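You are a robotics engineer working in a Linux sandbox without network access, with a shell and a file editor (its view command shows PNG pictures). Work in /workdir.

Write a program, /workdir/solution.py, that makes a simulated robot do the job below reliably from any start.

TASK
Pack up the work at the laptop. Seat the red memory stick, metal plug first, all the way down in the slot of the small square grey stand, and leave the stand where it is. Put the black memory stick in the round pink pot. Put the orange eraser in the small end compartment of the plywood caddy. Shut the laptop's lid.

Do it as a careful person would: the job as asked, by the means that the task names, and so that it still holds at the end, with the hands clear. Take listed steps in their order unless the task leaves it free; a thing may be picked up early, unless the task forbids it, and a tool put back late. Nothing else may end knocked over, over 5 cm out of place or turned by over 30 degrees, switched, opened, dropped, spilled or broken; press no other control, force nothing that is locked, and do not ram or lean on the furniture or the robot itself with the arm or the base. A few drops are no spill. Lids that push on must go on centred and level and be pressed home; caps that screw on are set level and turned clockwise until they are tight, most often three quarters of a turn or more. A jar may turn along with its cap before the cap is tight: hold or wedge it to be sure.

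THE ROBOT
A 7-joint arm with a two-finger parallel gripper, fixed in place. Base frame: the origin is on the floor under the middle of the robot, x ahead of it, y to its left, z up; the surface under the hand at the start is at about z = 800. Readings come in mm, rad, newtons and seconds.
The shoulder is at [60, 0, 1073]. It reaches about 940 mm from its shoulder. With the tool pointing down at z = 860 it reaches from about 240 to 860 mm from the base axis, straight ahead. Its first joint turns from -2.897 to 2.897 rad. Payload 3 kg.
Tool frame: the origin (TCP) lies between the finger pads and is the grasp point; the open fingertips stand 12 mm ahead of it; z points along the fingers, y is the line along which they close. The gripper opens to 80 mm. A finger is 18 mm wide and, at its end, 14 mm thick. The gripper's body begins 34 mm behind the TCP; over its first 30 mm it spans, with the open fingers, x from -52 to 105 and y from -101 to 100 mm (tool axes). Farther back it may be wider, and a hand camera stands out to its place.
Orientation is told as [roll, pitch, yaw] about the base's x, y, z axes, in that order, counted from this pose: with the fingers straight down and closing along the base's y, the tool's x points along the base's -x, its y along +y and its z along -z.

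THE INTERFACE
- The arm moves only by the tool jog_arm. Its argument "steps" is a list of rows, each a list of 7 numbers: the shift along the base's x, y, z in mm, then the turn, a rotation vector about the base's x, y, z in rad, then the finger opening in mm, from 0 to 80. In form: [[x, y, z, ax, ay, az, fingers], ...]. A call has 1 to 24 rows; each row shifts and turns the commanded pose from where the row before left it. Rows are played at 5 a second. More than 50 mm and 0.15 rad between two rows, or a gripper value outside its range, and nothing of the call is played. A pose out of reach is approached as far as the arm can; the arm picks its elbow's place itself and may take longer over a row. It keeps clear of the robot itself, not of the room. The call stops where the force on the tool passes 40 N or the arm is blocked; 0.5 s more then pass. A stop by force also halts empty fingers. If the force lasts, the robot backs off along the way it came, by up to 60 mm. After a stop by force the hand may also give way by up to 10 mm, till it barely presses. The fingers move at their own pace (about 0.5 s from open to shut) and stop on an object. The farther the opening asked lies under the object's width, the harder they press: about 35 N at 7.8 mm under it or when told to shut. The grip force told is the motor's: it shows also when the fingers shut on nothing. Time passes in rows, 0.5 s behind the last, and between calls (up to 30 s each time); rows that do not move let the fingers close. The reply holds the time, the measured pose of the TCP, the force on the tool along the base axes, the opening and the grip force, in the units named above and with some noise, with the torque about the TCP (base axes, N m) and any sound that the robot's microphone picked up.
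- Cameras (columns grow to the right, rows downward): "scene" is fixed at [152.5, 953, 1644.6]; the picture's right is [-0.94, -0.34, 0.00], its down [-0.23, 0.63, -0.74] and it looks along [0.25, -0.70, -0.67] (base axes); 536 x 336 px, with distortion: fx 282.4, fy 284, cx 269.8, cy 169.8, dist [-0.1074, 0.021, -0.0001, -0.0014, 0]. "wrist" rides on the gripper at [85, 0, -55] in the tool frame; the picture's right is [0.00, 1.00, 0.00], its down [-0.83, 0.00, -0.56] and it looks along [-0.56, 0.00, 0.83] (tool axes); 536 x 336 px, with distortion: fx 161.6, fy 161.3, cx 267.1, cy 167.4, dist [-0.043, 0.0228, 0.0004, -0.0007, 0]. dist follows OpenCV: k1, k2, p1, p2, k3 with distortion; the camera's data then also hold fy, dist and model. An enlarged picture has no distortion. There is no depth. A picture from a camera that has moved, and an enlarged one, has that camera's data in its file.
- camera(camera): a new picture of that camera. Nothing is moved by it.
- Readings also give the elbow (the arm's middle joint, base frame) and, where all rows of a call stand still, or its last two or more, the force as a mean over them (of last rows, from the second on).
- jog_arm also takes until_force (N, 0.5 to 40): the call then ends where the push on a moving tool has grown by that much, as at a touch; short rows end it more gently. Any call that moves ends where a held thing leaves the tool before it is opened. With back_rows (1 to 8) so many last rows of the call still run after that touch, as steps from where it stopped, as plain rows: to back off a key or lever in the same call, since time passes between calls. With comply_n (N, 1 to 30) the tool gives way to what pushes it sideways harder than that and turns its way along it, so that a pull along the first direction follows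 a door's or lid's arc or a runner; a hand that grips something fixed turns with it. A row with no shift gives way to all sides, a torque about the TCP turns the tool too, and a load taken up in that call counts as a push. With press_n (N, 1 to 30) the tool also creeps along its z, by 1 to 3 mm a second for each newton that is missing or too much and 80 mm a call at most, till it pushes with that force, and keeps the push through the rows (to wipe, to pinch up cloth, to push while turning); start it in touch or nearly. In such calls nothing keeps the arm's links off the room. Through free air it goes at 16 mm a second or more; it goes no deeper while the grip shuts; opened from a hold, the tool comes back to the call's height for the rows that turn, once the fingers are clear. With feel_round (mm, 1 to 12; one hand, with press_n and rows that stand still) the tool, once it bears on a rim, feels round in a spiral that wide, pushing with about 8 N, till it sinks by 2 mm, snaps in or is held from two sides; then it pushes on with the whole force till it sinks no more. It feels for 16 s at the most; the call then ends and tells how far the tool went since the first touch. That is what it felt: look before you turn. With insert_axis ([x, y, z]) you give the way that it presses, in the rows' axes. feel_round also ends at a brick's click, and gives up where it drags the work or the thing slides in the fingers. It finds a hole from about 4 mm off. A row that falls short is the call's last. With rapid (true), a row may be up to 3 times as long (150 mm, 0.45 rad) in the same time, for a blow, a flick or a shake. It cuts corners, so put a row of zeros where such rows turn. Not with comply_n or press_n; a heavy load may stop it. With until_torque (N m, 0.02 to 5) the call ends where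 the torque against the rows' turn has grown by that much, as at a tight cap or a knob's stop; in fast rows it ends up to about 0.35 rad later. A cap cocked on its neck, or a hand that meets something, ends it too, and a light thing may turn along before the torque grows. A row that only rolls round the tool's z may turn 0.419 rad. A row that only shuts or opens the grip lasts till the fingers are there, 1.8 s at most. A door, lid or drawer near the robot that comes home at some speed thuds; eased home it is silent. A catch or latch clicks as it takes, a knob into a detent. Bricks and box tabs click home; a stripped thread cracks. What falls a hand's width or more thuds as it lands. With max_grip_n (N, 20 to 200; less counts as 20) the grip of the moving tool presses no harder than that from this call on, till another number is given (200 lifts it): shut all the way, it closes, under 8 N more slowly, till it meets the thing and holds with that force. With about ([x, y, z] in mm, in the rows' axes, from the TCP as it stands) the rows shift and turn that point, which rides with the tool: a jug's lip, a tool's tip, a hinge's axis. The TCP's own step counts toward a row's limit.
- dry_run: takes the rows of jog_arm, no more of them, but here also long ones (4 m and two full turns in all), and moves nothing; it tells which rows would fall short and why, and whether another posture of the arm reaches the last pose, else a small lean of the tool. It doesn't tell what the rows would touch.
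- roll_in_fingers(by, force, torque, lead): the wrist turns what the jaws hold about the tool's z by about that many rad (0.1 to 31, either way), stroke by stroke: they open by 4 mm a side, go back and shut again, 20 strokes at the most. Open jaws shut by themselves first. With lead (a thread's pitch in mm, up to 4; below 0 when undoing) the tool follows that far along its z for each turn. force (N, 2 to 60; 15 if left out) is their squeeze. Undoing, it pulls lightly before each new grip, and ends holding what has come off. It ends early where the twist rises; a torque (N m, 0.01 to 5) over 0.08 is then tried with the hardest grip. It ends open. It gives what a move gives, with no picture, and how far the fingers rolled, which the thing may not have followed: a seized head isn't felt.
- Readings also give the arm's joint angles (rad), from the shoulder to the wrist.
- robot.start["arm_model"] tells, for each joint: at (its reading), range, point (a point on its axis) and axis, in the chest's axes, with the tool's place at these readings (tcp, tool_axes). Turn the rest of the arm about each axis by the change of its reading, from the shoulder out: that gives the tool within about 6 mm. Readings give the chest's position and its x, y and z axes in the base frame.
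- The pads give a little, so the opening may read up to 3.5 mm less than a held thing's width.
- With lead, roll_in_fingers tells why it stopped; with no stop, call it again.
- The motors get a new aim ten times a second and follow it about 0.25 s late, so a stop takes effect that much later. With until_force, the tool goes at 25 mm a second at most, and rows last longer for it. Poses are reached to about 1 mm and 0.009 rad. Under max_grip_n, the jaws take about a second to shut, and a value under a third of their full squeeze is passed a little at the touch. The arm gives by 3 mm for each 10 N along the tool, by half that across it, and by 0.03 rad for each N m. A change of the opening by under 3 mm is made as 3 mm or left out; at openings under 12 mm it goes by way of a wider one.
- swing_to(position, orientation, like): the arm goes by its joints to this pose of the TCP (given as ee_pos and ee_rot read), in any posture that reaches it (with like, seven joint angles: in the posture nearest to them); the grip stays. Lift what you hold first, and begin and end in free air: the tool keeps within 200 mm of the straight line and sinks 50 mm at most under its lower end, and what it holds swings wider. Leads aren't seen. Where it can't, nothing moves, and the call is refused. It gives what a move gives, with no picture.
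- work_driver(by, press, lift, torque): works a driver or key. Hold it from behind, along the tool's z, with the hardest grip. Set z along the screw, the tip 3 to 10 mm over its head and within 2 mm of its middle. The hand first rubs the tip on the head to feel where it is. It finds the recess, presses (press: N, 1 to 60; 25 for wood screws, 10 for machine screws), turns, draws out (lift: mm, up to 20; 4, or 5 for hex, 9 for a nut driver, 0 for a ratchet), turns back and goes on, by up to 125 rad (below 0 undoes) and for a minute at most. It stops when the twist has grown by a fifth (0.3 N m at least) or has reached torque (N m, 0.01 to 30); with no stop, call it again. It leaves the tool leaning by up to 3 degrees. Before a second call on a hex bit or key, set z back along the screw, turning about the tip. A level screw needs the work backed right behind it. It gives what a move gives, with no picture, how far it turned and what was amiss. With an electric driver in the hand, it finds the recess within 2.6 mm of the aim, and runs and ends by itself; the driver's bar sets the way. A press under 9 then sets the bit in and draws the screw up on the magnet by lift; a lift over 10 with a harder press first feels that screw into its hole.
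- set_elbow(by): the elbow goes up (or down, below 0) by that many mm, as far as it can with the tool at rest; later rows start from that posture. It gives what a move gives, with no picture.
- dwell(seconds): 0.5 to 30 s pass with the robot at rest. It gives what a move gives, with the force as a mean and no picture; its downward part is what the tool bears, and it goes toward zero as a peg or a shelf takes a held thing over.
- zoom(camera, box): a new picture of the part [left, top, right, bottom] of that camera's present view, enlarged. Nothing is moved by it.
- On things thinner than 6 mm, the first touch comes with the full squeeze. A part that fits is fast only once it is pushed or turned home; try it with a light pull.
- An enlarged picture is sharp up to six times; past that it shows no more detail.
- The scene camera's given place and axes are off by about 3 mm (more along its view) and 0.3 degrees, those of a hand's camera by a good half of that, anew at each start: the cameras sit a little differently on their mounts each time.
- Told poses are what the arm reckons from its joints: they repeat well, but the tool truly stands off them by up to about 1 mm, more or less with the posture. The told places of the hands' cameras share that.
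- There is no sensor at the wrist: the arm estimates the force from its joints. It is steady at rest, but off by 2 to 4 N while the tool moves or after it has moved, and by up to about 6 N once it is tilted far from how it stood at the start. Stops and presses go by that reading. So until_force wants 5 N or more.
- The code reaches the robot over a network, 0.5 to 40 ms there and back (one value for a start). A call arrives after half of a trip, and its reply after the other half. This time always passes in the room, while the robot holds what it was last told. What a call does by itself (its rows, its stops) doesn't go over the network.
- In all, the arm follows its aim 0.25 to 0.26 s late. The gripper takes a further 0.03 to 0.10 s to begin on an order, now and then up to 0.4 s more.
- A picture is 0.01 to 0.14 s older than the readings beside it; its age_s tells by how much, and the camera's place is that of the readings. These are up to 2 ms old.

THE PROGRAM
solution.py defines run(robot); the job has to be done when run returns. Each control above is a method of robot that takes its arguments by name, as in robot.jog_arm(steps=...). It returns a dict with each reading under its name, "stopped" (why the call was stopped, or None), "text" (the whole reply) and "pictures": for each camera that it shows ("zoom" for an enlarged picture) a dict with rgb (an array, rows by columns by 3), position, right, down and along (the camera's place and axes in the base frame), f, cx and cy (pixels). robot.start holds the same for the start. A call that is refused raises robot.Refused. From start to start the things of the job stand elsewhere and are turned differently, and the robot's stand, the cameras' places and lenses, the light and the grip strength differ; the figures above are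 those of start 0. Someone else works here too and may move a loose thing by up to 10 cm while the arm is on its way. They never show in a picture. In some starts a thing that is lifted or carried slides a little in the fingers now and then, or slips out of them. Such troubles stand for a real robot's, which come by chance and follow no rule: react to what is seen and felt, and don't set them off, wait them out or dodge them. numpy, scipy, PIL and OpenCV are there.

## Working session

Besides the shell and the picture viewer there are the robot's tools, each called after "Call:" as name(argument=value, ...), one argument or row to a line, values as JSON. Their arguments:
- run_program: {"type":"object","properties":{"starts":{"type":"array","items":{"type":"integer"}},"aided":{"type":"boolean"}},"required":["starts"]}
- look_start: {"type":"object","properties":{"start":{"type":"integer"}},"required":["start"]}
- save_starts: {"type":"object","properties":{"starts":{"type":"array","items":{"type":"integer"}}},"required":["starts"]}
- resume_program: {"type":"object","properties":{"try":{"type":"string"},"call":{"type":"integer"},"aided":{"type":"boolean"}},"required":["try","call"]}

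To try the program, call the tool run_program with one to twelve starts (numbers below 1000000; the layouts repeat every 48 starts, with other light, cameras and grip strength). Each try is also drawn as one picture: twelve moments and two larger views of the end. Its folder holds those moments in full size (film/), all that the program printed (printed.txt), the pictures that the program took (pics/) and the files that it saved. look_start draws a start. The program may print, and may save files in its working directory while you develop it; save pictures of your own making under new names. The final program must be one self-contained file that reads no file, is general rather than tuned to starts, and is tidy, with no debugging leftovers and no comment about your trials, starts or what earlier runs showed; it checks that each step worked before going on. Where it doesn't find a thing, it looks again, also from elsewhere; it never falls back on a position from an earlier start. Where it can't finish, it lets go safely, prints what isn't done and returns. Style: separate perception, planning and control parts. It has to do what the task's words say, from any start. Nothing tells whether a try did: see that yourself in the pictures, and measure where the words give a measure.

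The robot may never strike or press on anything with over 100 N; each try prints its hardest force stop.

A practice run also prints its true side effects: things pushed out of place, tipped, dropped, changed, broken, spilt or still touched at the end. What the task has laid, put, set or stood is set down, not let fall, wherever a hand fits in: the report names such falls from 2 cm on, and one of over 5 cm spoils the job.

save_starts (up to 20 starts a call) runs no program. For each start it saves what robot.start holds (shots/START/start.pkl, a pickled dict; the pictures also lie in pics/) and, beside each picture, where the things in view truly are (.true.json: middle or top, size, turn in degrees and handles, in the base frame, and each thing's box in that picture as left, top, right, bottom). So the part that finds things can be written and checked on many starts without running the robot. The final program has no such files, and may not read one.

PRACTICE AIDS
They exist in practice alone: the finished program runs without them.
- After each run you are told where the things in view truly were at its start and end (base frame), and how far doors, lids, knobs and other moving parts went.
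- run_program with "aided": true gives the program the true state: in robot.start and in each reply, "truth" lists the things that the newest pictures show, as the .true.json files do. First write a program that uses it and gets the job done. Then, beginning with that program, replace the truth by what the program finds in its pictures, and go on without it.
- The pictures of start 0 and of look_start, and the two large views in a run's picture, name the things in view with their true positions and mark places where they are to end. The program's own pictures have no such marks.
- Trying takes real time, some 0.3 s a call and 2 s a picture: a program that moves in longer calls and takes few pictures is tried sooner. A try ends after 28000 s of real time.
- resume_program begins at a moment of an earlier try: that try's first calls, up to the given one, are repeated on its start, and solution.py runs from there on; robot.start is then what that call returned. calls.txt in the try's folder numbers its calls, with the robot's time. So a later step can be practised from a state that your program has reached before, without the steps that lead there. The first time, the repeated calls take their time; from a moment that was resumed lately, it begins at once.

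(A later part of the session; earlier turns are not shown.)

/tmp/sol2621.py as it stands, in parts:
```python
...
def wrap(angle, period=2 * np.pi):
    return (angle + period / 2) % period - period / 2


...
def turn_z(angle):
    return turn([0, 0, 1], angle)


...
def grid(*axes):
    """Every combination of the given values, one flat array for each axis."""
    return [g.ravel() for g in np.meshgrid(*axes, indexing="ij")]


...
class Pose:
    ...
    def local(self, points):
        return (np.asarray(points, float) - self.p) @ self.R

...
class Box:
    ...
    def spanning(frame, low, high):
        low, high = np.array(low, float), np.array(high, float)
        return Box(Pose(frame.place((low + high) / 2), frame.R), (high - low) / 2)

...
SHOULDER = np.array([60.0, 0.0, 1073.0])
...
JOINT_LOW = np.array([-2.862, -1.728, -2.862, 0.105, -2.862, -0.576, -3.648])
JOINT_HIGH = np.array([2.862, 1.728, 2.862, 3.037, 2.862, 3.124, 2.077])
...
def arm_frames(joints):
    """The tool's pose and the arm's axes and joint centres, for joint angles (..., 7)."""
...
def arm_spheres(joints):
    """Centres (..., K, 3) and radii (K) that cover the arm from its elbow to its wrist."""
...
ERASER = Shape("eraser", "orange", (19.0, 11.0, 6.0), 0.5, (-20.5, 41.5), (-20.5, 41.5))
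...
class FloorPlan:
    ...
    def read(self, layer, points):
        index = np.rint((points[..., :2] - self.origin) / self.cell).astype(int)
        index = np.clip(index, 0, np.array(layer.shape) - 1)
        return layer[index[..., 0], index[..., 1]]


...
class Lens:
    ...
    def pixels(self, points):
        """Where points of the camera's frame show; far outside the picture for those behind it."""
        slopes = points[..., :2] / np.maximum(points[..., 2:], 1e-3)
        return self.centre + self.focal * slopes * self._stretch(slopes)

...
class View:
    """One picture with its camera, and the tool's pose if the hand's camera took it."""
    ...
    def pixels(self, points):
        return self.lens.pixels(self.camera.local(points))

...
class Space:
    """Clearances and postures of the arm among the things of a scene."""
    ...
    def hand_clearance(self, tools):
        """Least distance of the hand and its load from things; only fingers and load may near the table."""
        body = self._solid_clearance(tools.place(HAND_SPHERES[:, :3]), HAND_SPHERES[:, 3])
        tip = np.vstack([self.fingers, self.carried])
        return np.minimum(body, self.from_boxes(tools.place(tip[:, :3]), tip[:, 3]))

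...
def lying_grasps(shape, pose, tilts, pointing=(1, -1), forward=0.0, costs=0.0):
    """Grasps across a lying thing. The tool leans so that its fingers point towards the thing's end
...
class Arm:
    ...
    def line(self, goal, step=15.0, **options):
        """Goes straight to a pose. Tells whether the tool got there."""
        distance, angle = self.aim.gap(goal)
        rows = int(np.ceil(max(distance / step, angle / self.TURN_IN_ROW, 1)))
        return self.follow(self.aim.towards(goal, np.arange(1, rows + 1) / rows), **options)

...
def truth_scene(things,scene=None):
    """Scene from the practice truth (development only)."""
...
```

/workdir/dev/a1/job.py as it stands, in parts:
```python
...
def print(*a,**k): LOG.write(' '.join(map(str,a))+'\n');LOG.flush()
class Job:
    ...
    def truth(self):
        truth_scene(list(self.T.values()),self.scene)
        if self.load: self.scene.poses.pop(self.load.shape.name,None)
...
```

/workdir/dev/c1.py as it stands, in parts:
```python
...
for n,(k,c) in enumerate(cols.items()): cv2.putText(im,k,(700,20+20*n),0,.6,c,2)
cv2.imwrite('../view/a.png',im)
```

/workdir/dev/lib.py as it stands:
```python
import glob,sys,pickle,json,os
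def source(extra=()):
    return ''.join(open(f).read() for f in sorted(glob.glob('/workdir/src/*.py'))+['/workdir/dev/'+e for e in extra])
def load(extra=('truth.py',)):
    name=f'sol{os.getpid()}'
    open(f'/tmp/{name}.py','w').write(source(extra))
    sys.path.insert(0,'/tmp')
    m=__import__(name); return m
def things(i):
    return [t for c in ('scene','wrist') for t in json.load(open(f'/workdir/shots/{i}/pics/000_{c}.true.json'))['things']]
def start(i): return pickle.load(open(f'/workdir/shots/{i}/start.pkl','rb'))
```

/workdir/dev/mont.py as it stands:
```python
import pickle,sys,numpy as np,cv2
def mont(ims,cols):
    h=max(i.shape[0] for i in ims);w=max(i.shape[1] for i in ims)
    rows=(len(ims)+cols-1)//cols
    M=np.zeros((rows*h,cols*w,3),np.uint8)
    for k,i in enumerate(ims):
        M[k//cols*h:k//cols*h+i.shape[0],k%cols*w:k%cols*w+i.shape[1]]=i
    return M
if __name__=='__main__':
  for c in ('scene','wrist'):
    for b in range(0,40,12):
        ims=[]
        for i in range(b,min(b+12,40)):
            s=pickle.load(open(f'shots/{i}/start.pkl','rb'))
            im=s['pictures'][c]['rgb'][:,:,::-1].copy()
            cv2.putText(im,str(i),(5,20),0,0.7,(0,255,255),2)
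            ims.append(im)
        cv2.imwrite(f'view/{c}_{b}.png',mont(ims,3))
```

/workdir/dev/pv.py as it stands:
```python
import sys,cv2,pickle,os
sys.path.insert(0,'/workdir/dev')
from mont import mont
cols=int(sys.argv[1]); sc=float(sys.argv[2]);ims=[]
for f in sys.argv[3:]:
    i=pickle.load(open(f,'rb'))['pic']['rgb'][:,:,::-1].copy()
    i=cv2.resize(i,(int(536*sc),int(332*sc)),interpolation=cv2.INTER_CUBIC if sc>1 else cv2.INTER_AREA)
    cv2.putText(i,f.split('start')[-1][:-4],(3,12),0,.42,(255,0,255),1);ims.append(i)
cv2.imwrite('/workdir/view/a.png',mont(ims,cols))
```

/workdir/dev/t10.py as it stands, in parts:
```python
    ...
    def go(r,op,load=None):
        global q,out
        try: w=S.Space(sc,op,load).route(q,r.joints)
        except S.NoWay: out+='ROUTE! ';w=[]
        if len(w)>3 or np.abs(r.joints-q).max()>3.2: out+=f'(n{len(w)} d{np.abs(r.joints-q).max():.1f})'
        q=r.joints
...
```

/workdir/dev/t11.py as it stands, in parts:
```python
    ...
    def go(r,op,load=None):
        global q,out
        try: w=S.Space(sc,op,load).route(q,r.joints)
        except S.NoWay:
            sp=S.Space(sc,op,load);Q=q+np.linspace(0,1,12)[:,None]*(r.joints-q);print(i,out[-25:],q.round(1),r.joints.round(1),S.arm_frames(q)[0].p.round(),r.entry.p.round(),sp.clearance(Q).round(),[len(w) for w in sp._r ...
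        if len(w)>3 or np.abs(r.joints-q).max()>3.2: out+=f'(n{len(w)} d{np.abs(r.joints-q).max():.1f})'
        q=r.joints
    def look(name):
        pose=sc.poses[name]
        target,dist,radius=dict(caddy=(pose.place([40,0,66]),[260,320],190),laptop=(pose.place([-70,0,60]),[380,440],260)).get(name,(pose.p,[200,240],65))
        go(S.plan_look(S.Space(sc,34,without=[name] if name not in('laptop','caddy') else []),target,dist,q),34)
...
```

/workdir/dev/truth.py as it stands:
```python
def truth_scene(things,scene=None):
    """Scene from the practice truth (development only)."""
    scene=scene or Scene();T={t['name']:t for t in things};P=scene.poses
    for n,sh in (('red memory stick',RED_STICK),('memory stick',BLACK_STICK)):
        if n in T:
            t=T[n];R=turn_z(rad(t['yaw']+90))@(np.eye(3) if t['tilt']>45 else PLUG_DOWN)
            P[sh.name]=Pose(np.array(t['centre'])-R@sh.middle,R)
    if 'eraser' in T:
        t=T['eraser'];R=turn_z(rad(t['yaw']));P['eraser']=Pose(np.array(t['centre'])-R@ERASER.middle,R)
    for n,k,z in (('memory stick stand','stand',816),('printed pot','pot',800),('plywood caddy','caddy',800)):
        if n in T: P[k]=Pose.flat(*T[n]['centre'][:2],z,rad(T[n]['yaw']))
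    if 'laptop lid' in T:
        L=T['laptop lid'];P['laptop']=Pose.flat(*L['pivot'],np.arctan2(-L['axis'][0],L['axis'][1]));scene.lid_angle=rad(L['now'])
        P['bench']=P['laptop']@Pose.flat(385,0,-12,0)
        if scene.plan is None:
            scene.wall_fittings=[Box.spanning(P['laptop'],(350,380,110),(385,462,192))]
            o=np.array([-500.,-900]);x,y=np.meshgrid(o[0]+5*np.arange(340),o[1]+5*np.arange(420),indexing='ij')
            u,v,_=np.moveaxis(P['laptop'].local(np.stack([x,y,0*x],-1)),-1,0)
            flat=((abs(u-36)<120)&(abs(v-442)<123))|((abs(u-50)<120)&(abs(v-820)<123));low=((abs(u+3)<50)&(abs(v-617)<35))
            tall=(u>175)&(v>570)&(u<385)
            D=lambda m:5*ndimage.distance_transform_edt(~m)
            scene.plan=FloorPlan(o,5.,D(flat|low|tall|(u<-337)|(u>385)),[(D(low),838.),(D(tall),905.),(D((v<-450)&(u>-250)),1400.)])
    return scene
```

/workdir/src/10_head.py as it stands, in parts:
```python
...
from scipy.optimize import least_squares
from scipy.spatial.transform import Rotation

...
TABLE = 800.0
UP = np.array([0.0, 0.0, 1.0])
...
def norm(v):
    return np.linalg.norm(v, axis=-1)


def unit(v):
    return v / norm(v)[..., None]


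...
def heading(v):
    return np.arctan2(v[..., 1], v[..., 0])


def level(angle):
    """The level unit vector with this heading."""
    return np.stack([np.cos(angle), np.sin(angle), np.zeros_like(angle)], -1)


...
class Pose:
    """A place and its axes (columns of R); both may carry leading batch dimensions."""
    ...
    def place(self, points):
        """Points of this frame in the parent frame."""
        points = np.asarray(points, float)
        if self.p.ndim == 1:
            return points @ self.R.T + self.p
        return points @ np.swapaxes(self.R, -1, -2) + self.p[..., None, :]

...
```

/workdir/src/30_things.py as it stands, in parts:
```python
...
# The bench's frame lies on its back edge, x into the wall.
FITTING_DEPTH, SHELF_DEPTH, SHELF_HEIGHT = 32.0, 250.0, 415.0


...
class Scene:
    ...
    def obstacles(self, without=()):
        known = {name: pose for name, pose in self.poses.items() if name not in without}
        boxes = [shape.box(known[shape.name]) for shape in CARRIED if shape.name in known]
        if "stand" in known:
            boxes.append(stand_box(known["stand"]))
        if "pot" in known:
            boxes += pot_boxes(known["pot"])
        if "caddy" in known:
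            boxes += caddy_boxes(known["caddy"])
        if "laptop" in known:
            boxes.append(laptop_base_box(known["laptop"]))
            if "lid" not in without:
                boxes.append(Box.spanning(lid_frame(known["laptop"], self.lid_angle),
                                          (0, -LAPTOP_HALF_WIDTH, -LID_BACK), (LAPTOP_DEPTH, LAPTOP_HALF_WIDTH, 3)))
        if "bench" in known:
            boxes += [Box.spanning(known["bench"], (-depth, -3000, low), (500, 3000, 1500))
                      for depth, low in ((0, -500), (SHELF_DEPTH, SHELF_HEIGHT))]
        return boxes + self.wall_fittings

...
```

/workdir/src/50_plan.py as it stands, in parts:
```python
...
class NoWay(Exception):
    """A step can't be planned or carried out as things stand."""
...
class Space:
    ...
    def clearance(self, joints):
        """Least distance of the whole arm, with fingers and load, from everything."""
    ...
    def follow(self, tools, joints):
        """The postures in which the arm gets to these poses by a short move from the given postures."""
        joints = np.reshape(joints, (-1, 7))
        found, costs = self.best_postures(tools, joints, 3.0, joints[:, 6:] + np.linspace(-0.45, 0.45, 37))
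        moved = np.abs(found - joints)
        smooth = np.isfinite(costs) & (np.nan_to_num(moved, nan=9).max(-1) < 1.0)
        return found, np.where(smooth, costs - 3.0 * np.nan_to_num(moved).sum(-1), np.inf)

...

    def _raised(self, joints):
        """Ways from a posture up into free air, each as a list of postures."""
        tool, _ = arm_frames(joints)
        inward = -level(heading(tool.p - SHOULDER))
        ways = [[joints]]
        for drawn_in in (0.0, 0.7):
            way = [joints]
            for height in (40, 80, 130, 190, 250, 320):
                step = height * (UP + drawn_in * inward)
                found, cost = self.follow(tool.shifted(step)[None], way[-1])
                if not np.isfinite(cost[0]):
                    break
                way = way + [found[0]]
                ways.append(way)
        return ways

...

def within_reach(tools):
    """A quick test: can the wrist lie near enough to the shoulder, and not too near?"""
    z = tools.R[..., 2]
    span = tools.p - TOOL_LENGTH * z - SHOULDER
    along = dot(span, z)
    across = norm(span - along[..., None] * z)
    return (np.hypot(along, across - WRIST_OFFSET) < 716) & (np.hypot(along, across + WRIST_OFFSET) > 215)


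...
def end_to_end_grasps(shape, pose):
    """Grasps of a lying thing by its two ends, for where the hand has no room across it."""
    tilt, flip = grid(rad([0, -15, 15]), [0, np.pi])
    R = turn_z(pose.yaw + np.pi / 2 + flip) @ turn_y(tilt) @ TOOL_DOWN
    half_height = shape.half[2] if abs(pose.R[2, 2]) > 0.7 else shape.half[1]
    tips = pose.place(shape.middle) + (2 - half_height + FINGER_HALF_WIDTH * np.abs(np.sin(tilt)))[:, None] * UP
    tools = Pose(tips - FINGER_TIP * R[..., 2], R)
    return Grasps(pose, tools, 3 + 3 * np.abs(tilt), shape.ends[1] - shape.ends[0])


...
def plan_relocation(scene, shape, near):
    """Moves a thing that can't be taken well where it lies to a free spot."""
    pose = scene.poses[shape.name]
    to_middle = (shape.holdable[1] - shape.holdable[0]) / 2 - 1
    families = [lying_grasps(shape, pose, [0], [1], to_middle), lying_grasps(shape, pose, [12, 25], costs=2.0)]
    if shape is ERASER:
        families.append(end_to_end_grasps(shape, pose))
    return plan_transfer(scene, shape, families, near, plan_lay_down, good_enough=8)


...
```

View /workdir/start0/pics/000_scene.png

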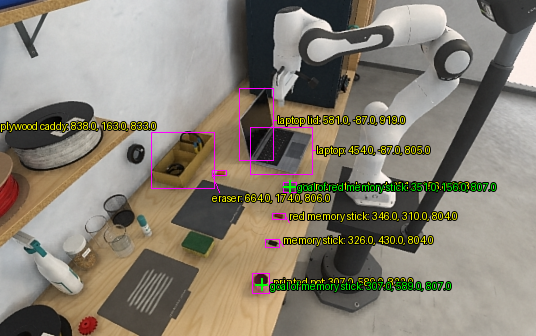

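View /workdir/start0/pics/000_wrist.png

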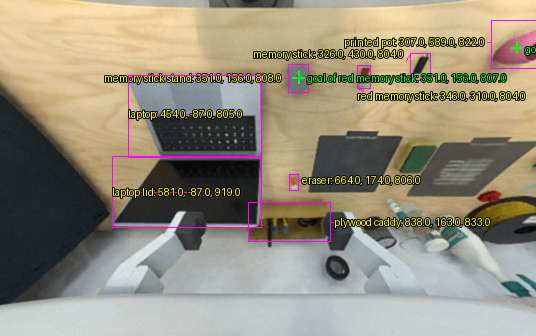

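```bash
cd /workdir && python3 - <<'EOF'
s=open('src/50_plan.py').read()
a=s.index('    def _raised(self, joints):');b=s.index('def within_reach')
new='''    def _retreats(self, joints):
        """Postures on straight ways from a posture into free air: up, towards the robot, and back along the tool."""
        tool, _ = arm_frames(joints)
        inward = -level(heading(tool.p - SHOULDER))
        ways = unit(np.array([UP, UP + inward, 0.3 * UP + inward, 0.3 * UP - tool.R[:, 2]]))
        found, last = [], np.tile(joints, (len(ways), 1))
        for distance in (35, 80, 140, 210):
            last, costs = self.follow(Pose(tool.p + distance * ways, np.tile(tool.R, (len(ways), 1, 1))), last)
            last, ways = last[np.isfinite(costs)], ways[np.isfinite(costs)]
            found += list(last)
            if not len(ways):
                break
        return found

    def _transit_clearance(self, joints):
        """As clearance, but the bench counts as much nearer, for loose things on it may have been moved."""
        tip = np.vstack([self.fingers, self.carried])
        lowest = arm_frames(joints)[0].place(tip[:, :3])[..., 2].min(-1)
        return np.minimum(self.clearance(joints), (lowest - TABLE) / 3.5)

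    def route(self, start, goal, wanted=25.0):
        """Postures through which the arm swings clear of things: the shortest way over a lazily tested roadmap."""
        ends, random = np.array([start, goal]), np.random.default_rng(0)
        places, gaps = arm_frames(ends)[0].p, self._transit_clearance(ends)

        def are_clear(joints):
            """Near the route's ends less distance is due."""
            from_ends = norm(arm_frames(joints)[0].p[:, None] - places)
            due = np.minimum(wanted, (gaps - 0.3 * np.abs(gaps) - 0.5 + 0.1 * from_ends).min(1))
            return self._transit_clearance(joints) >= due

        def is_open(a, b):
            joints = a + np.linspace(0, 1, 3 + int(np.abs(b - a).max() / 0.03))[:, None] * (b - a)
            return are_clear(joints[1::6]).all() and are_clear(joints).all()

        if is_open(start, goal):
            return [goal]
        nodes, tested = np.array([start, goal] + self._retreats(start) + self._retreats(goal)), {}
        for spread in (0.15, 0.25, 0.4, 0.6):
            a, b = nodes[random.integers(len(nodes), size=(2, 70))]
            more = a + random.random((70, 1)) * (b - a) + random.normal(0, spread, (70, 7))
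            more = np.clip(more, JOINT_LOW + 0.1, JOINT_HIGH - 0.1)
            nodes = np.vstack([nodes, more[are_clear(more)][:30]])
            way = shortest_way(nodes, is_open, tested)
            if way:
                return way
        raise NoWay("there is no clear way for the arm")


def shortest_way(nodes, is_open, tested, patience=250):
    """The nodes on the shortest way from node 0 to node 1, testing only the legs that it would take."""
    lengths = 0.3 + norm((nodes[:, None] - nodes) * [1.5, 1.5, 1, 1, 0.6, 0.6, 0.4])
    for _ in range(patience):
        for (a, b), is_clear in tested.items():
            if not is_clear:
                lengths[a, b] = lengths[b, a] = np.inf
        _, before = dijkstra(lengths, indices=1, return_predecessors=True)
        if before[0] < 0:
            return None
        way = [0]
        while way[-1] != 1:
            way.append(before[way[-1]])
        for leg in map(frozenset, zip(way, way[1:])):
            if leg not in tested:
                tested[leg] = is_open(*nodes[list(leg)])
            if not tested[leg]:
                break
        else:
            return list(nodes[way[1:]])
    return None


'''
open('src/50_plan.py','w').write(s[:a]+new+s[b:])
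s=open('src/10_head.py').read()
s=s.replace("from scipy.spatial.transform","from scipy.sparse.csgraph import dijkstra\nfrom scipy.spatial.transform")
open('src/10_head.py','w').write(s)
s=open('dev/t10.py').read()
s=s.replace("        try: w=S.Space","        t1=time.time()\n        try: w=S.Space").replace("        if len(w)>3 or","        if time.time()-t1>2: out+=f'(t{time.time()-t1:.0f})'\n        if len(w)>3 or")
open('dev/t10.py','w').write(s)
EOF
export OMP_NUM_THREADS=1 OPENBLAS_NUM_THREADS=1; cd dev; (python3 t10.py 0 1 2 3 4 5 6 7 > /tmp/a.txt 2>&1 & python3 t10.py 8 9 10 11 12 13 14 15 > /tmp/b.txt 2>&1; wait); cat /tmp/a.txt /tmp/b.txt
```

```text
 0 up 1/4 g9/7 seat 0/1 g55/55 | pot 0/5 g33/14 m31 | (n2 d3.6)ROUTE! (t5)cad 4/9 g8/8 m24 ROUTE!  14s
 1 (n3 d4.6)up 6/5 g21/7 seat 1/1 g44/18 | pot 2/5 g46/14 m31 | (n1 d3.2)cad 2/10 g36/7 m26 ROUTE!  9s
 2 (n1 d3.3)up 5/5 g21/7 seat 0/0 g55/55 | (n4 d2.6)pot 3/6 g46/14 m31 | rel 4/3 g8/19 cad 0/13 g16/6 m30  13s
 3 rel 2/1 g45/45 up 1/4 g21/7 seat 1/1 g55/55 | rel 2/2 g10/35 pot 0/5 g46/14 m31 | (n1 d3.3)rel 4/3 g25/38 ROUTE! (t5)cad 1/10 g16/8 m28  20s
 4 up 5/5 g21/7 seat 0/0 g55/55 | pot 3/6 g46/14 m31 | rel 5/3 g8/17 ROUTE! (t5)cad 1/11 g16/8 m28 ROUTE!  19s
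 5 (n1 d3.3)up 5/5 g21/7 seat 0/0 g55/55 | pot 3/6 g46/14 m31 | (n1 d3.5)ROUTE! (t5)cad 1/11 g16/8 m28 ROUTE!  15s
 6 rel 2/1 g45/45 up 1/4 g21/7 seat 0/0 g55/21 | (t2)(t3)pot 4/6 g46/14 m31 | ROUTE! (t5)cad 2/8 g21/8 m24 (n4 d1.1) 22s
 7 up 3/4 g9/7 seat 2/0 g54/55 | pot 1/5 g46/14 m31 | (n2 d3.9)rel 0/2 g34/15 ROUTE! (t6)cad 0/12 g16/8 m29  16s
 8 (n2 d3.2)up 3/4 g9/7 seat 0/0 g55/55 | (n1 d3.6)pot 1/5 g46/21 m31 | (n2 d3.8)(n4 d1.7)cad 1/12 g16/7 m28 (n4 d1.6) 10s
 9 up 2/3 g12/13 seat 0/0 g55/48 | pot 3/6 g46/14 m31 | (n1 d3.8)(n1 d3.7)cad 2/12 g26/6 m27  14s
10 up 2/2 g12/13 seat 0/0 g55/55 | pot 6/10 g9/55 m37 | ROUTE! (t6)cad 2/12 g16/7 m28  15s
11 rel 2/1 g35/35 up 1/4 g21/7 seat 1/1 g55/55 | pot 3/6 g46/14 m31 | [24]rel 0/1 g27/37 ROUTE! (t5)cad 0/22 g16/4 m44 ROUTE!  46s
12 up 2/4 g9/7 seat 1/0 g29/55 | pot 0/5 g46/14 m31 | (n1 d3.3)cad 2/12 g22/5 m28 (n1 d3.8) 8s
13 up 3/4 g9/7 seat 1/0 g55/55 | rel 2/1 g13/43 (n1 d3.5)pot 0/5 g46/14 m31 | (n2 d4.0)cad 2/9 g20/7 m24 ROUTE! (n0 d4.4) 12s
14 up 3/4 g9/7 seat 0/0 g55/41 | pot 0/5 g25/14 m31 | (n2 d3.6)ROUTE! (t5)cad 2/10 g16/8 m27 ROUTE!  13s
15 up 3/5 g9/7 seat 0/1 g54/55 | (n2 d3.6)pot 2/8 g40/18 m34 | ROUTE! (t3)cad 1/12 g16/5 m26  16s
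```

```bash
cd /workdir/dev && python3 - <<'EOF'
s=open('t10.py').read()
s=s.replace("except S.NoWay: out+='ROUTE! ';w=[]","""except S.NoWay:
            sp=S.Space(sc,op,load);w=[];out+='ROUTE! '
            for qq in (q,r.joints):
                T,_=S.arm_frames(qq[None]);hand=np.vstack([S.HAND_SPHERES,sp.fingers,sp.carried]);c=T.place(hand[:,:3])[0];ac,ar=S.arm_spheres(qq)
                hb=[(b.distance(c)-hand[:,3]).min() for b in sp.boxes];ab=[(b.distance(ac)-ar).min() for b in sp.boxes]
                re=sp._retreats(qq)
                print(i,qq.round(1),sc.poses['laptop'].local(T.p[0]).round(),'gap',sp._transit_clearance(qq[None]).round(),'hand',np.argmin(hb)-len(hb),round(min(hb)),'arm',np.argmin(ab)-len(ab),round(min(ab)),'retreats',sp._transit_clearance(np.array(re)).round() if re else None)""")
open('t11.py','w').write(s)
EOF
export OMP_NUM_THREADS=1 OPENBLAS_NUM_THREADS=1; (python3 t11.py 0 1 4 > /tmp/a.txt 2>&1 & python3 t11.py 10 13 15 > /tmp/b.txt 2>&1; wait); cat /tmp/a.txt /tmp/b.txt
```

```text
0 [ 0.4  0.4 -0.1  2.3  0.  -0.  -3.1] [ 73. 254.  49.] gap [8.] hand -4 8 arm -4 58 retreats [  2. -15. -18.  -9.  -2. -11.  -5. -14.  18.  29.  24.  -2.  30.  38.
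  30.  55.]
0 [-0.5  1.   0.8  1.3 -0.1  1.  -1.5] [256. 143. 122.] gap [11.] hand -8 11 arm -2 13 retreats [10.]
0 [-0.5  1.   0.8  1.3 -0.1  1.  -1.5] [256. 143. 122.] gap [13.] hand -8 16 arm -2 13 retreats [10.]
0 [-0.5  0.2  0.7  2.2 -0.6  0.4 -2.5] [126. 194. 204.] gap [29.] hand -4 29 arm -2 76 retreats [ 39.  36.  24.  47.   2.  27.   5.   7. -58.  30.  31.  -7. -58.  26.
  29.  19.]
 0 up 1/4 g9/7 seat 0/1 g55/55 | pot 0/5 g33/14 m31 | (n2 d3.6)ROUTE! (t6)cad 4/9 g8/8 m24 ROUTE!  15s
1 [ 0.4  1.   0.4  1.1  0.3  0.9 -1.5] [293. 277. 123.] gap [9.] hand -8 9 arm -2 12 retreats [15.]
1 [ 0.4  0.3  0.4  2.  -0.2  0.4 -3. ] [158. 346. 204.] gap [27.] hand -2 27 arm -2 44 retreats [ 10.  37.  52.  23. -10.  25.  55.   7. -58.   9.  32. -38. -90.  29.
  29. -13.]
 1 (n3 d4.6)up 6/5 g21/7 seat 1/1 g44/18 | pot 2/5 g46/14 m31 | (n1 d3.2)cad 2/10 g36/7 m26 ROUTE!  11s
4 [ 0.6  0.7 -0.1  1.5 -0.4  1.5 -0.5] [ 28. 249.  48.] gap [12.] hand -4 53 arm -10 90 retreats [22. 19. 15. 21. 31. 27. 19. 27. 38. 24. 49. 30.]
4 [ 0.3  1.   0.3  1.   0.3  1.  -1.5] [290. 271. 128.] gap [12.] hand -8 17 arm -2 12 retreats [7.]
4 [ 0.3  1.   0.3  1.   0.3  1.  -1.5] [290. 271. 128.] gap [12.] hand -8 15 arm -2 12 retreats [7.]
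4 [ 0.3  0.3  0.3  2.  -0.1  0.4 -3.2] [159. 359. 204.] gap [26.] hand -2 26 arm -2 43 retreats [ 10.  36.  51.  22. -11.  25.  55.   7. -58.   7.  39. -39. -91.  29.
  31. -13.]
 4 up 5/5 g21/7 seat 0/0 g55/55 | pot 3/6 g46/14 m31 | rel 5/3 g8/17 ROUTE! (t5)cad 1/11 g16/8 m28 ROUTE!  19s
10 [ 1.1  0.7 -0.5  1.9  2.1  0.2  1.4] [ 62. 283.  48.] gap [12.] hand -4 38 arm -2 134 retreats [22. 19. 15. 21. 35. 29. 19. 32. 43. 41. 24. 46. 55. 30.]
10 [ 0.4  1.   0.1  0.9  0.6  1.  -1.6] [235. 257. 128.] gap [13.] hand -8 13 arm -2 22 retreats [12. 26. 31. 40.]
10 up 2/2 g12/13 seat 0/0 g55/55 | pot 6/10 g9/55 m37 | ROUTE! (t6)cad 2/12 g16/7 m28  16s
13 [-0.2  0.8  0.3  1.4  0.3  0.8  1.8] [277. 277. 122.] gap [11.] hand -7 16 arm -2 11 retreats [9.]
13 [-0.1  0.3  0.3  2.  -0.5  0.4 -2.6] [162. 327. 204.] gap [24.] hand -2 24 arm -2 40 retreats [  7.  33.  48.  20. -14.  25.  55.   7. -58.   3.  55. -42. -94.  29.
  26. -16.]
13 up 3/4 g9/7 seat 1/0 g55/55 | rel 2/1 g13/43 (n1 d3.5)pot 0/5 g46/14 m31 | (n2 d4.0)cad 2/9 g20/7 m24 ROUTE! (n0 d4.4) 12s
15 [ 1.3  0.3 -0.1  2.3 -1.8  0.4 -0.8] [-133.  236.   48.] gap [12.] hand -5 42 arm -25 139 retreats [22. 19. 15. 21. 35. 19. 26. 31. 24. 46. 27. 55.]
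15 [ 1.5  1.   0.1  1.   0.1  0.8 -1.7] [244. 507. 122.] gap [6.] hand -2 6 arm -2 9 retreats None
15 up 3/5 g9/7 seat 0/1 g54/55 | (n2 d3.6)pot 2/8 g40/18 m34 | ROUTE! (t4)cad 1/12 g16/5 m26  16s
```

```bash
cd /workdir/dev && cat > w1.py <<'EOF'
from lib import *; S=load(); import numpy as np,cv2
from mont import mont
ims=[]
for i in map(int,sys.argv[1:]):
    sc=S.truth_scene(things(i));V=S.View(start(i)['pictures']['scene']);L=sc.poses['laptop']
    v,z=np.meshgrid(np.arange(1000,-300,-5.),np.arange(1500,800,-5.))
    P=L.place(np.stack([385+0*v,v,z-812],-1).reshape(-1,3)).reshape(*v.shape,3);px=V.pixels(P).astype(np.float32)
    im=cv2.remap(V.rgb[:,:,::-1].copy(),px[...,0],px[...,1],cv2.INTER_LINEAR)
    cv2.line(im,(0,57),(260,57),(0,0,255),1);cv2.line(im,(83,0),(83,140),(0,0,255),1);cv2.putText(im,str(i),(3,12),0,.42,(255,0,255),1)
    ims.append(im)
cv2.imwrite('../view/a.png',mont(ims,5))
EOF
python3 w1.py $(seq 0 29)
```

```text
(no output)
```

View /workdir/view/a.png

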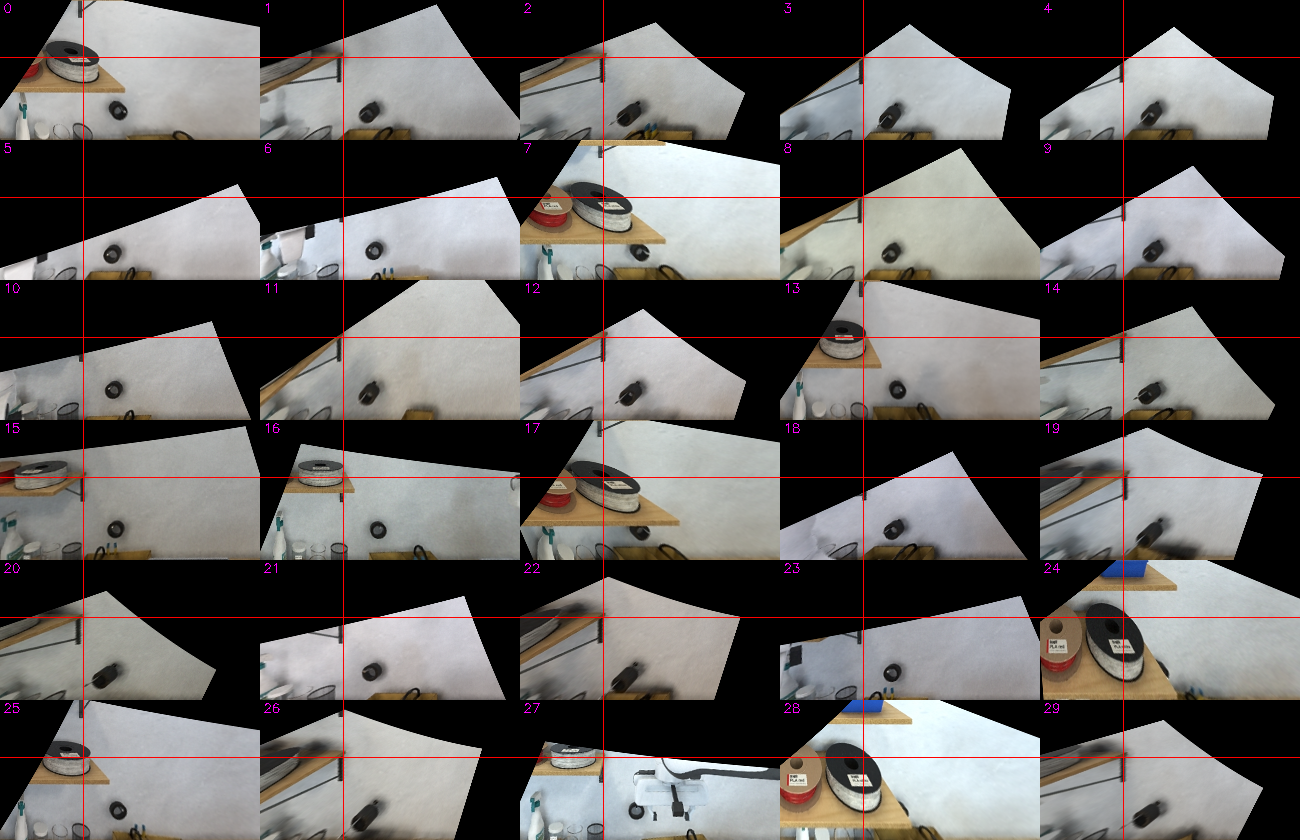

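```bash
cd /workdir && python3 - <<'EOF'
s=open('src/30_things.py').read()
s=s.replace('''FITTING_DEPTH, SHELF_DEPTH, SHELF_HEIGHT = 32.0, 250.0, 415.0
''','''# What hangs on the wall is given room by its height (from, to, depth): hooks, then brackets, then shelves.
WALL_BANDS = ((100, 290, 32), (290, 345, 100), (345, 395, 180), (395, 900, 255))
''')
s=s.replace('''            boxes += [Box.spanning(known["bench"], (-depth, -3000, low), (500, 3000, 1500))
                      for depth, low in ((0, -500), (SHELF_DEPTH, SHELF_HEIGHT))]
''','''            boxes.append(Box.spanning(known["bench"], (0, -3000, -500), (500, 3000, 1500)))
''')
open('src/30_things.py','w').write(s)
s=open('dev/truth.py').read()
s=s.replace("(385,462,192))]","(385,462,192))]+[Box.spanning(P['bench'],(-d,575,a),(0,2000,b)) for a,b,d in WALL_BANDS[1:]]")
open('dev/truth.py','w').write(s)
EOF
export OMP_NUM_THREADS=1 OPENBLAS_NUM_THREADS=1; cd dev; (python3 t11.py $(seq 0 19) > /tmp/a.txt 2>&1 & python3 t11.py $(seq 20 39) > /tmp/b.txt 2>&1; wait); cat /tmp/a.txt /tmp/b.txt
```

```text
 0 up 1/4 g9/7 seat 0/1 g55/55 | pot 0/5 g33/14 m31 | (n2 d3.9)cad 4/8 g8/8 m24  8s
 1 (n3 d4.6)up 6/5 g21/7 seat 1/1 g44/18 | pot 2/5 g46/14 m31 | cad 2/10 g36/7 m26  9s
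 2 (n1 d3.3)up 5/5 g21/7 seat 0/0 g55/55 | (n4 d2.6)pot 3/6 g46/14 m31 | rel 4/3 g8/19 cad 0/13 g16/6 m30  13s
 3 rel 2/1 g45/45 up 1/4 g21/7 seat 1/1 g55/55 | rel 2/2 g10/35 pot 0/5 g46/14 m31 | rel 4/3 g25/38 cad 0/10 g16/9 m28  13s
 4 up 5/5 g21/7 seat 0/0 g55/55 | pot 3/6 g46/14 m31 | rel 5/3 g8/17 cad 0/11 g16/9 m28  13s
 5 (n1 d3.3)up 5/5 g21/7 seat 0/0 g55/55 | pot 3/6 g46/14 m31 | cad 0/11 g16/9 m28  10s
 6 rel 2/1 g45/45 up 1/4 g21/7 seat 0/0 g55/21 | pot 4/6 g46/14 m31 | cad 2/9 g21/7 m25  15s
 7 up 3/4 g9/7 seat 2/0 g54/55 | pot 1/5 g46/14 m31 | rel 0/2 g34/15 cad 0/12 g16/7 m28  10s
 8 (n2 d3.2)up 3/4 g9/7 seat 0/0 g55/55 | (n1 d3.6)pot 1/5 g46/21 m31 | cad 1/12 g16/7 m28  8s
 9 up 2/3 g12/13 seat 0/0 g55/48 | pot 3/6 g46/14 m31 | cad 2/12 g26/6 m27  14s
10 up 2/2 g12/13 seat 0/0 g55/55 | pot 6/10 g9/55 m37 | cad 2/11 g16/5 m24  9s
11 rel 2/1 g35/35 up 1/4 g21/7 seat 1/1 g55/55 | pot 3/6 g46/14 m31 | [24]rel 0/1 g27/37 cad 0/22 g16/4 m43  40s
12 up 2/4 g9/7 seat 1/0 g29/55 | pot 0/5 g46/14 m31 | (n1 d3.4)cad 2/12 g22/5 m28 (n1 d3.9) 8s
13 up 3/4 g9/7 seat 1/0 g55/55 | rel 2/1 g13/43 (n1 d3.5)pot 0/5 g46/14 m31 | (n2 d3.9)cad 2/9 g20/7 m24  10s
14 up 3/4 g9/7 seat 0/0 g55/41 | pot 0/5 g25/14 m31 | (t3)cad 2/10 g16/8 m27  11s
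15 up 3/5 g9/7 seat 0/1 g54/55 | (t2)(n2 d3.6)pot 2/8 g40/18 m34 | cad 1/13 g16/6 m28  13s
16 up 1/4 g9/7 seat 0/0 g55/55 | pot 0/5 g33/14 m31 | (n3 d3.8)rel 3/3 g12/26 cad 1/10 g16/9 m27  10s
17 up 3/4 g9/7 seat 0/0 g55/18 | pot 0/5 g46/14 m31 | rel 9/3 g3/18 cad 0/10 g16/8 m27  11s
18 up 5/3 g6/13 seat 1/0 g55/55 | pot 0/5 g12/14 m31 | cad 6/9 g3/7 m25  9s
19 up 3/4 g9/7 (n3 d5.2)seat 2/3 g35/14 | pot 1/5 g46/14 m31 | (n1 d3.2)cad 1/10 g16/9 m27  7s
20 up 1/4 g9/7 seat 0/0 g55/55 | pot 0/5 g46/14 m31 | cad 1/9 g16/7 m24  8s
21 up 5/5 g21/7 seat 0/0 g55/54 | pot 3/6 g46/14 m31 | (t4)cad 2/12 g6/5 m27  20s
22 up 3/4 g9/7 seat 0/0 g55/48 | pot 0/5 g46/14 m31 | (n2 d3.4)rel 4/4 g21/15 cad 0/10 g16/8 m27  10s
23 rel 3/2 g9/20 up 1/4 g21/7 seat 1/1 g55/53 | rel NO the hand has no roompot NO the hand has no room| (t2)cad 1/9 g16/6 m23  12s
24 up 3/4 g9/7 seat 0/0 g55/48 | pot 1/5 g46/14 m31 | (n2 d3.5)cad 1/12 g16/5 m27  7s
25 up 3/4 g9/7 seat 0/0 g55/17 | rel 2/1 g8/46 pot 0/5 g46/14 m31 | (t3)cad 1/13 g16/6 m29 (n2 d3.6) 12s
26 up 1/4 g9/7 seat 0/0 g55/55 | pot 0/5 g46/14 m31 | (n2 d3.9)(n3 d4.9)cad 4/8 g6/8 m24  8s
27 up 1/4 g21/7 seat 1/1 g55/55 | pot 0/5 g13/14 m31 | (n2 d4.0)cad 1/9 g10/10 m26  8s
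28 up 5/5 g21/7 seat 0/0 g55/55 | (t3)pot 3/6 g46/14 m31 | (n3 d3.3)cad 1/11 g16/9 m28  12s
29 up 3/4 g9/7 seat 0/0 g52/55 | rel 2/1 g20/20 pot 0/5 g35/14 m31 | rel 0/2 g13/25 cad 0/13 g16/6 m28  10s
30 up 2/5 g10/7 seat 3/2 g35/31 | (t3)pot 2/5 g13/14 m31 | (n1 d3.2)[25]rel 1/3 g9/21 cad 0/13 g16/6 m28  21s
31 rel NO the hand has no roomup NO the hand has no roomrel NO the hand has no roomseat NO the hand has no room| pot 5/10 g12/47 m37 | cad 2/10 g16/5 m25  7s
32 up 3/5 g21/7 seat 0/0 g55/55 | pot 1/5 g46/14 m31 | (t3)cad 1/13 g16/6 m28  11s
33 up 3/4 g9/7 seat 1/1 g33/55 | (n1 d3.7)pot 1/5 g46/14 m31 | cad 0/9 g16/7 m25  7s
34 up 2/2 g12/13 seat 0/1 g55/14 | (n4 d2.6)pot 6/10 g21/55 m37 | cad 1/9 g16/6 m23  9s
35 up 2/5 g21/7 seat 0/0 g55/55 | pot 1/5 g46/14 m31 | cad 2/9 g16/9 m26  8s
36 up 3/5 g21/7 seat 0/1 g55/55 | pot 0/5 g46/14 m31 | cad 0/9 g16/6 m23  8s
37 up 3/4 g9/7 seat 0/0 g55/28 | rel 3/1 g9/11 pot 0/5 g46/14 m31 | cad 0/9 g16/9 m26  9s
38 rel 0/1 g17/44 up 0/1 g12/13 seat 1/2 g55/55 | (t3)(n4 d4.0)pot 2/5 g8/14 m31 | cad 6/11 g4/7 m27  11s
39 up 2/2 g12/13 seat 0/0 g55/55 | rel 3/1 g7/11 pot 0/5 g28/14 m31 | (t3)cad 2/11 g16/8 m28 (n2 d3.6) 12s
```

```bash
cd /workdir/dev && cat > t12.py <<'EOF'
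from lib import *; S=load(); import numpy as np,time
rad=np.radians
for i,sh in ((23,S.BLACK_STICK),(31,S.RED_STICK)):
    sc=S.truth_scene(things(i));P=sc.poses[sh.name]
    for n,p in sc.poses.items(): print(i,n,P.local(p.p).round(),round(np.degrees(S.wrap(p.yaw-P.yaw))))
    sp=S.Space(sc,34,without=[sh.name])
    for f in (0,7,14,21,28):
        g=S.lying_grasps(sh,P,[0,12,25,40],[1,-1],f);print(f,sp.hand_clearance(g.tools).round())
EOF
python3 t12.py
```

```text
23 red stick [  20. -120.    0.] 0
23 black stick [0. 0. 0.] 0
23 eraser [ 274. -313.    2.] 25
23 stand [ -36. -310.   12.] -55
23 pot [ -5. -61.  -4.] -23
23 caddy [ 505. -131.   -4.] 89
23 laptop [ 239. -516.    8.] 0
23 bench [ 624. -516.   -4.] 0
0 [-9. -9. -5. -5. -7. -7. -4. -4. -7. -7. -3. -3. -9. -4. -9.  1.]
7 [-10. -10.  -8.  -8. -10. -10.  -7.  -7. -10. -10.  -6.  -6.  -9.  -7.
  -9.  -3.]
14 [ -9.  -9. -10. -10. -10. -10.  -9.  -9. -10. -10.  -9.  -9.  -9.  -9.
  -9.  -6.]
21 [ -8.  -8. -10. -10. -10. -10. -10. -10. -10. -10. -10. -10. -10. -10.
  -9.  -8.]
28 [ -6.  -6.  -9.  -9.  -7.  -7. -10. -10.  -7.  -7. -10. -10. -10. -10.
  -9.  -9.]
31 red stick [0. 0. 0.] 0
31 black stick [-20. 120.   0.] 0
31 eraser [  94. -177.    2.] 159
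31 stand [ -70. -146.   12.] 106
31 pot [ 8. 61. -4.] 5
31 caddy [ 454. -119.   -4.] -93
31 laptop [ 218. -397.    8.] 0
31 bench [ 604. -397.   -4.] 0
0 [-4. -4. -9. -9. -1. -1. -8. -8. -0. -0. -8. -8. -9.  2. -9. -6.]
7 [-8. -8. -9. -9. -5. -5. -9. -9. -5. -5. -9. -9. -9.  0. -9. -8.]
14 [ -9.  -9.  -9.  -9.  -9.  -9. -10. -10.  -9.  -9. -10. -10.  -9.  -4.
  -9.  -9.]
21 [-10. -10.  -9.  -9.  -9.  -9. -10. -10.  -9.  -9. -10. -10.  -9.  -9.
 -10. -10.]
28 [ -9.  -9.  -4.  -4.  -9.  -9.  -7.  -7.  -9.  -9.  -7.  -7.  -9.  -9.
 -10. -10.]
```

```bash
cd /workdir && python3 - <<'EOF'
s=open('src/50_plan.py').read()
s=s.replace('''    families = [lying_grasps(shape, pose, [0], [1], to_middle), lying_grasps(shape, pose, [12, 25], costs=2.0)]
    if shape is ERASER:
        families.append(end_to_end_grasps(shape, pose))
''','''    families = [lying_grasps(shape, pose, [0], [1], to_middle), lying_grasps(shape, pose, [12, 25, 42], costs=2.0),
                end_to_end_grasps(shape, pose)]
''')
s=s.replace("tilt, flip = grid(rad([0, -15, 15]), [0, np.pi])\n    R = turn_z(pose.yaw","tilt, flip = grid(rad([0, -12, 12]), [0, np.pi])\n    R = turn_z(pose.yaw")
s=s.replace("tips = pose.place(shape.middle) + (2 - half_height","tips = pose.place(shape.middle) + (1.5 - half_height")
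open('src/50_plan.py','w').write(s)
EOF
export OMP_NUM_THREADS=1 OPENBLAS_NUM_THREADS=1; cd dev; python3 t11.py 23 31; ls ../runs/010_start1/ | head -70 | tr '\n' ' '; cd ..; python3 dev/pv.py 3 0.8 runs/010_start1/v0{01,02,03,04,05,06,07,08,09,10,11,12}*.pkl
```

```text
23 rel 2/1 g9/16 up 1/2 g12/13 seat 1/1 g47/53 | rel 4/1 g25/15 (n2 d4.1)pot 1/6 g46/14 m31 | (t3)cad 1/9 g16/6 m23  17s
31 rel 3/1 g15/22 up 0/4 g17/7 seat 0/0 g44/55 | pot 5/10 g12/47 m37 | cad 2/10 g16/5 m25  9s
calls.txt film film.png pics printed.txt solution.py v001_survey.pkl v002_survey.pkl v003_survey.pkl v004_look_red.pkl v005_look_red.pkl v006_look_red.pkl v007_look_pot.pkl v008_look_black.pkl v009_near_black.pkl v010_held_black.pkl v011_held_black.pkl v012_near_pot.pkl v013_after_pot.pkl v014_look_caddy.pkl v015_look_eraser.pkl v016_look_caddy.pkl v017_look_eraser.pkl v018_look_caddy.pkl v019_look_eraser.pkl v020_look_laptop.pkl v021_after_laptop.pkl 
```

View /workdir/view/a.png

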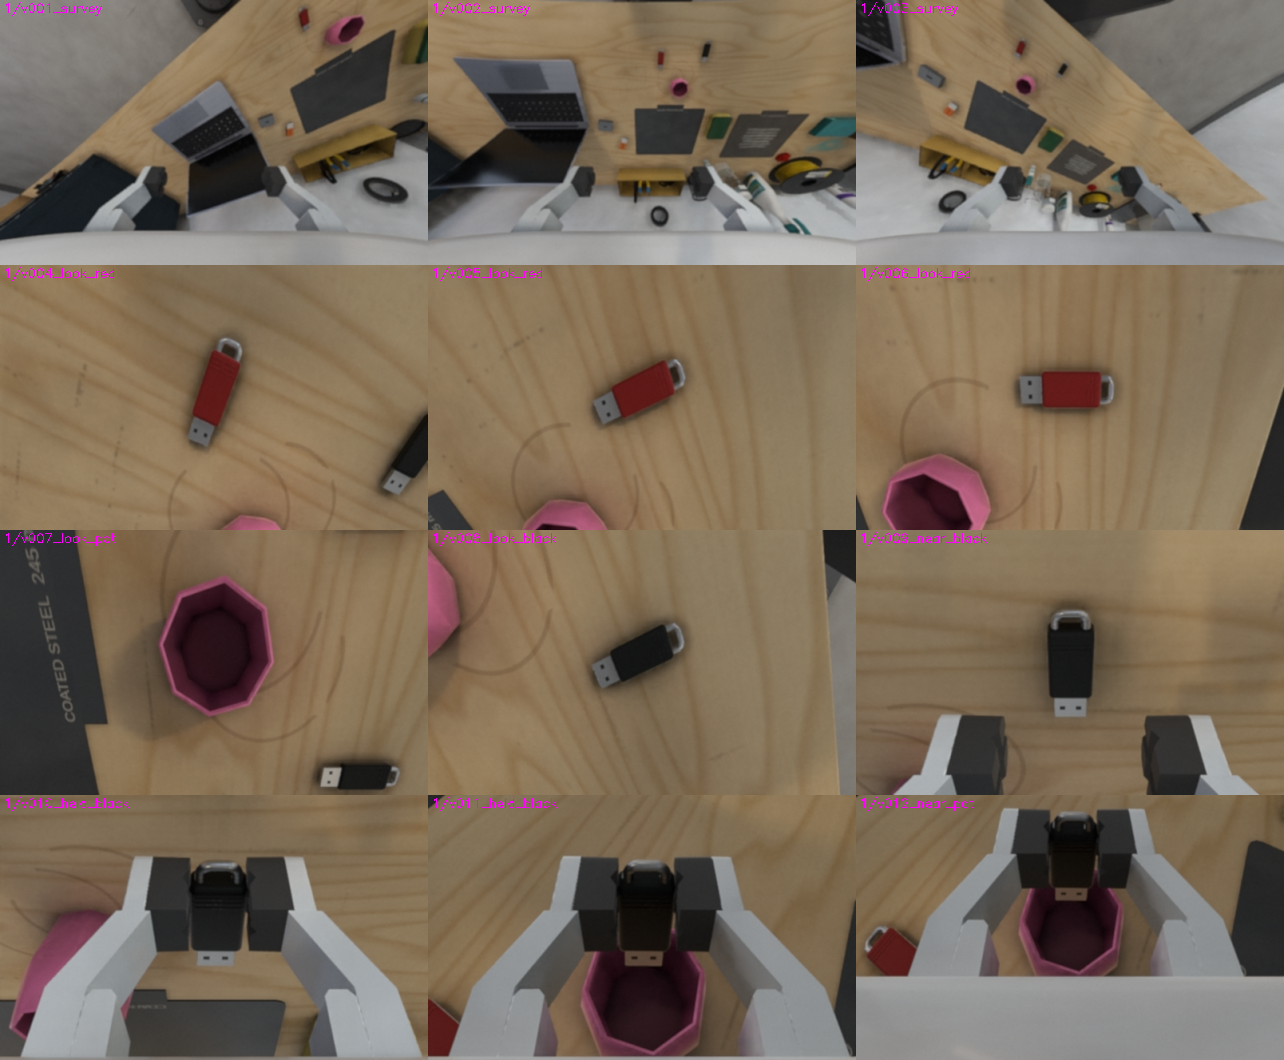

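```bash
cd /workdir && ls runs/010_start0/*.pkl runs/010_start2/*.pkl | sed 's/.*start//' | tr '\n' ' '; python3 dev/pv.py 3 0.8 runs/010_start0/v0{05,06,08,09,10,11,12,13,14}*.pkl runs/010_start1/v0{14,15,20}*.pkl
```

```text
0/v001_survey.pkl 0/v002_survey.pkl 0/v003_survey.pkl 0/v004_look_red.pkl 0/v005_near_red.pkl 0/v006_held_red.pkl 0/v007_held_red.pkl 0/v008_look_red.pkl 0/v009_near_red.pkl 0/v010_held_red.pkl 0/v011_held_red.pkl 0/v012_look_red.pkl 0/v013_look_stand.pkl 0/v014_near_red.pkl 0/v015_held_red.pkl 0/v016_held_red.pkl 0/v017_near_stand.pkl 0/v018_hover.pkl 0/v019_touch.pkl 0/v020_touch.pkl 0/v021_touch.pkl 0/v022_touch.pkl 0/v023_touch.pkl 0/v024_touch.pkl 0/v025_touch.pkl 0/v026_touch.pkl 0/v027_touch.pkl 0/v028_touch.pkl 0/v029_touch.pkl 0/v030_touch.pkl 0/v031_touch.pkl 0/v032_home.pkl 0/v033_seated.pkl 0/v034_look_pot.pkl 0/v035_look_black.pkl 0/v036_near_black.pkl 0/v037_held_black.pkl 0/v038_held_black.pkl 2/v001_survey.pkl 2/v002_survey.pkl 2/v003_survey.pkl 2/v004_look_red.pkl 2/v005_look_red.pkl 2/v006_look_red.pkl 2/v007_look_pot.pkl 2/v008_look_black.pkl 2/v009_near_black.pkl 2/v010_held_black.pkl 2/v011_look_caddy.pkl 2/v012_look_eraser.pkl 2/v013_look_caddy.pkl 2/v014_look_eraser.pkl 2/v015_look_caddy.pkl 2/v016_look_eraser.pkl 2/v017_look_laptop.pkl 2/v018_after_laptop.pkl 
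```

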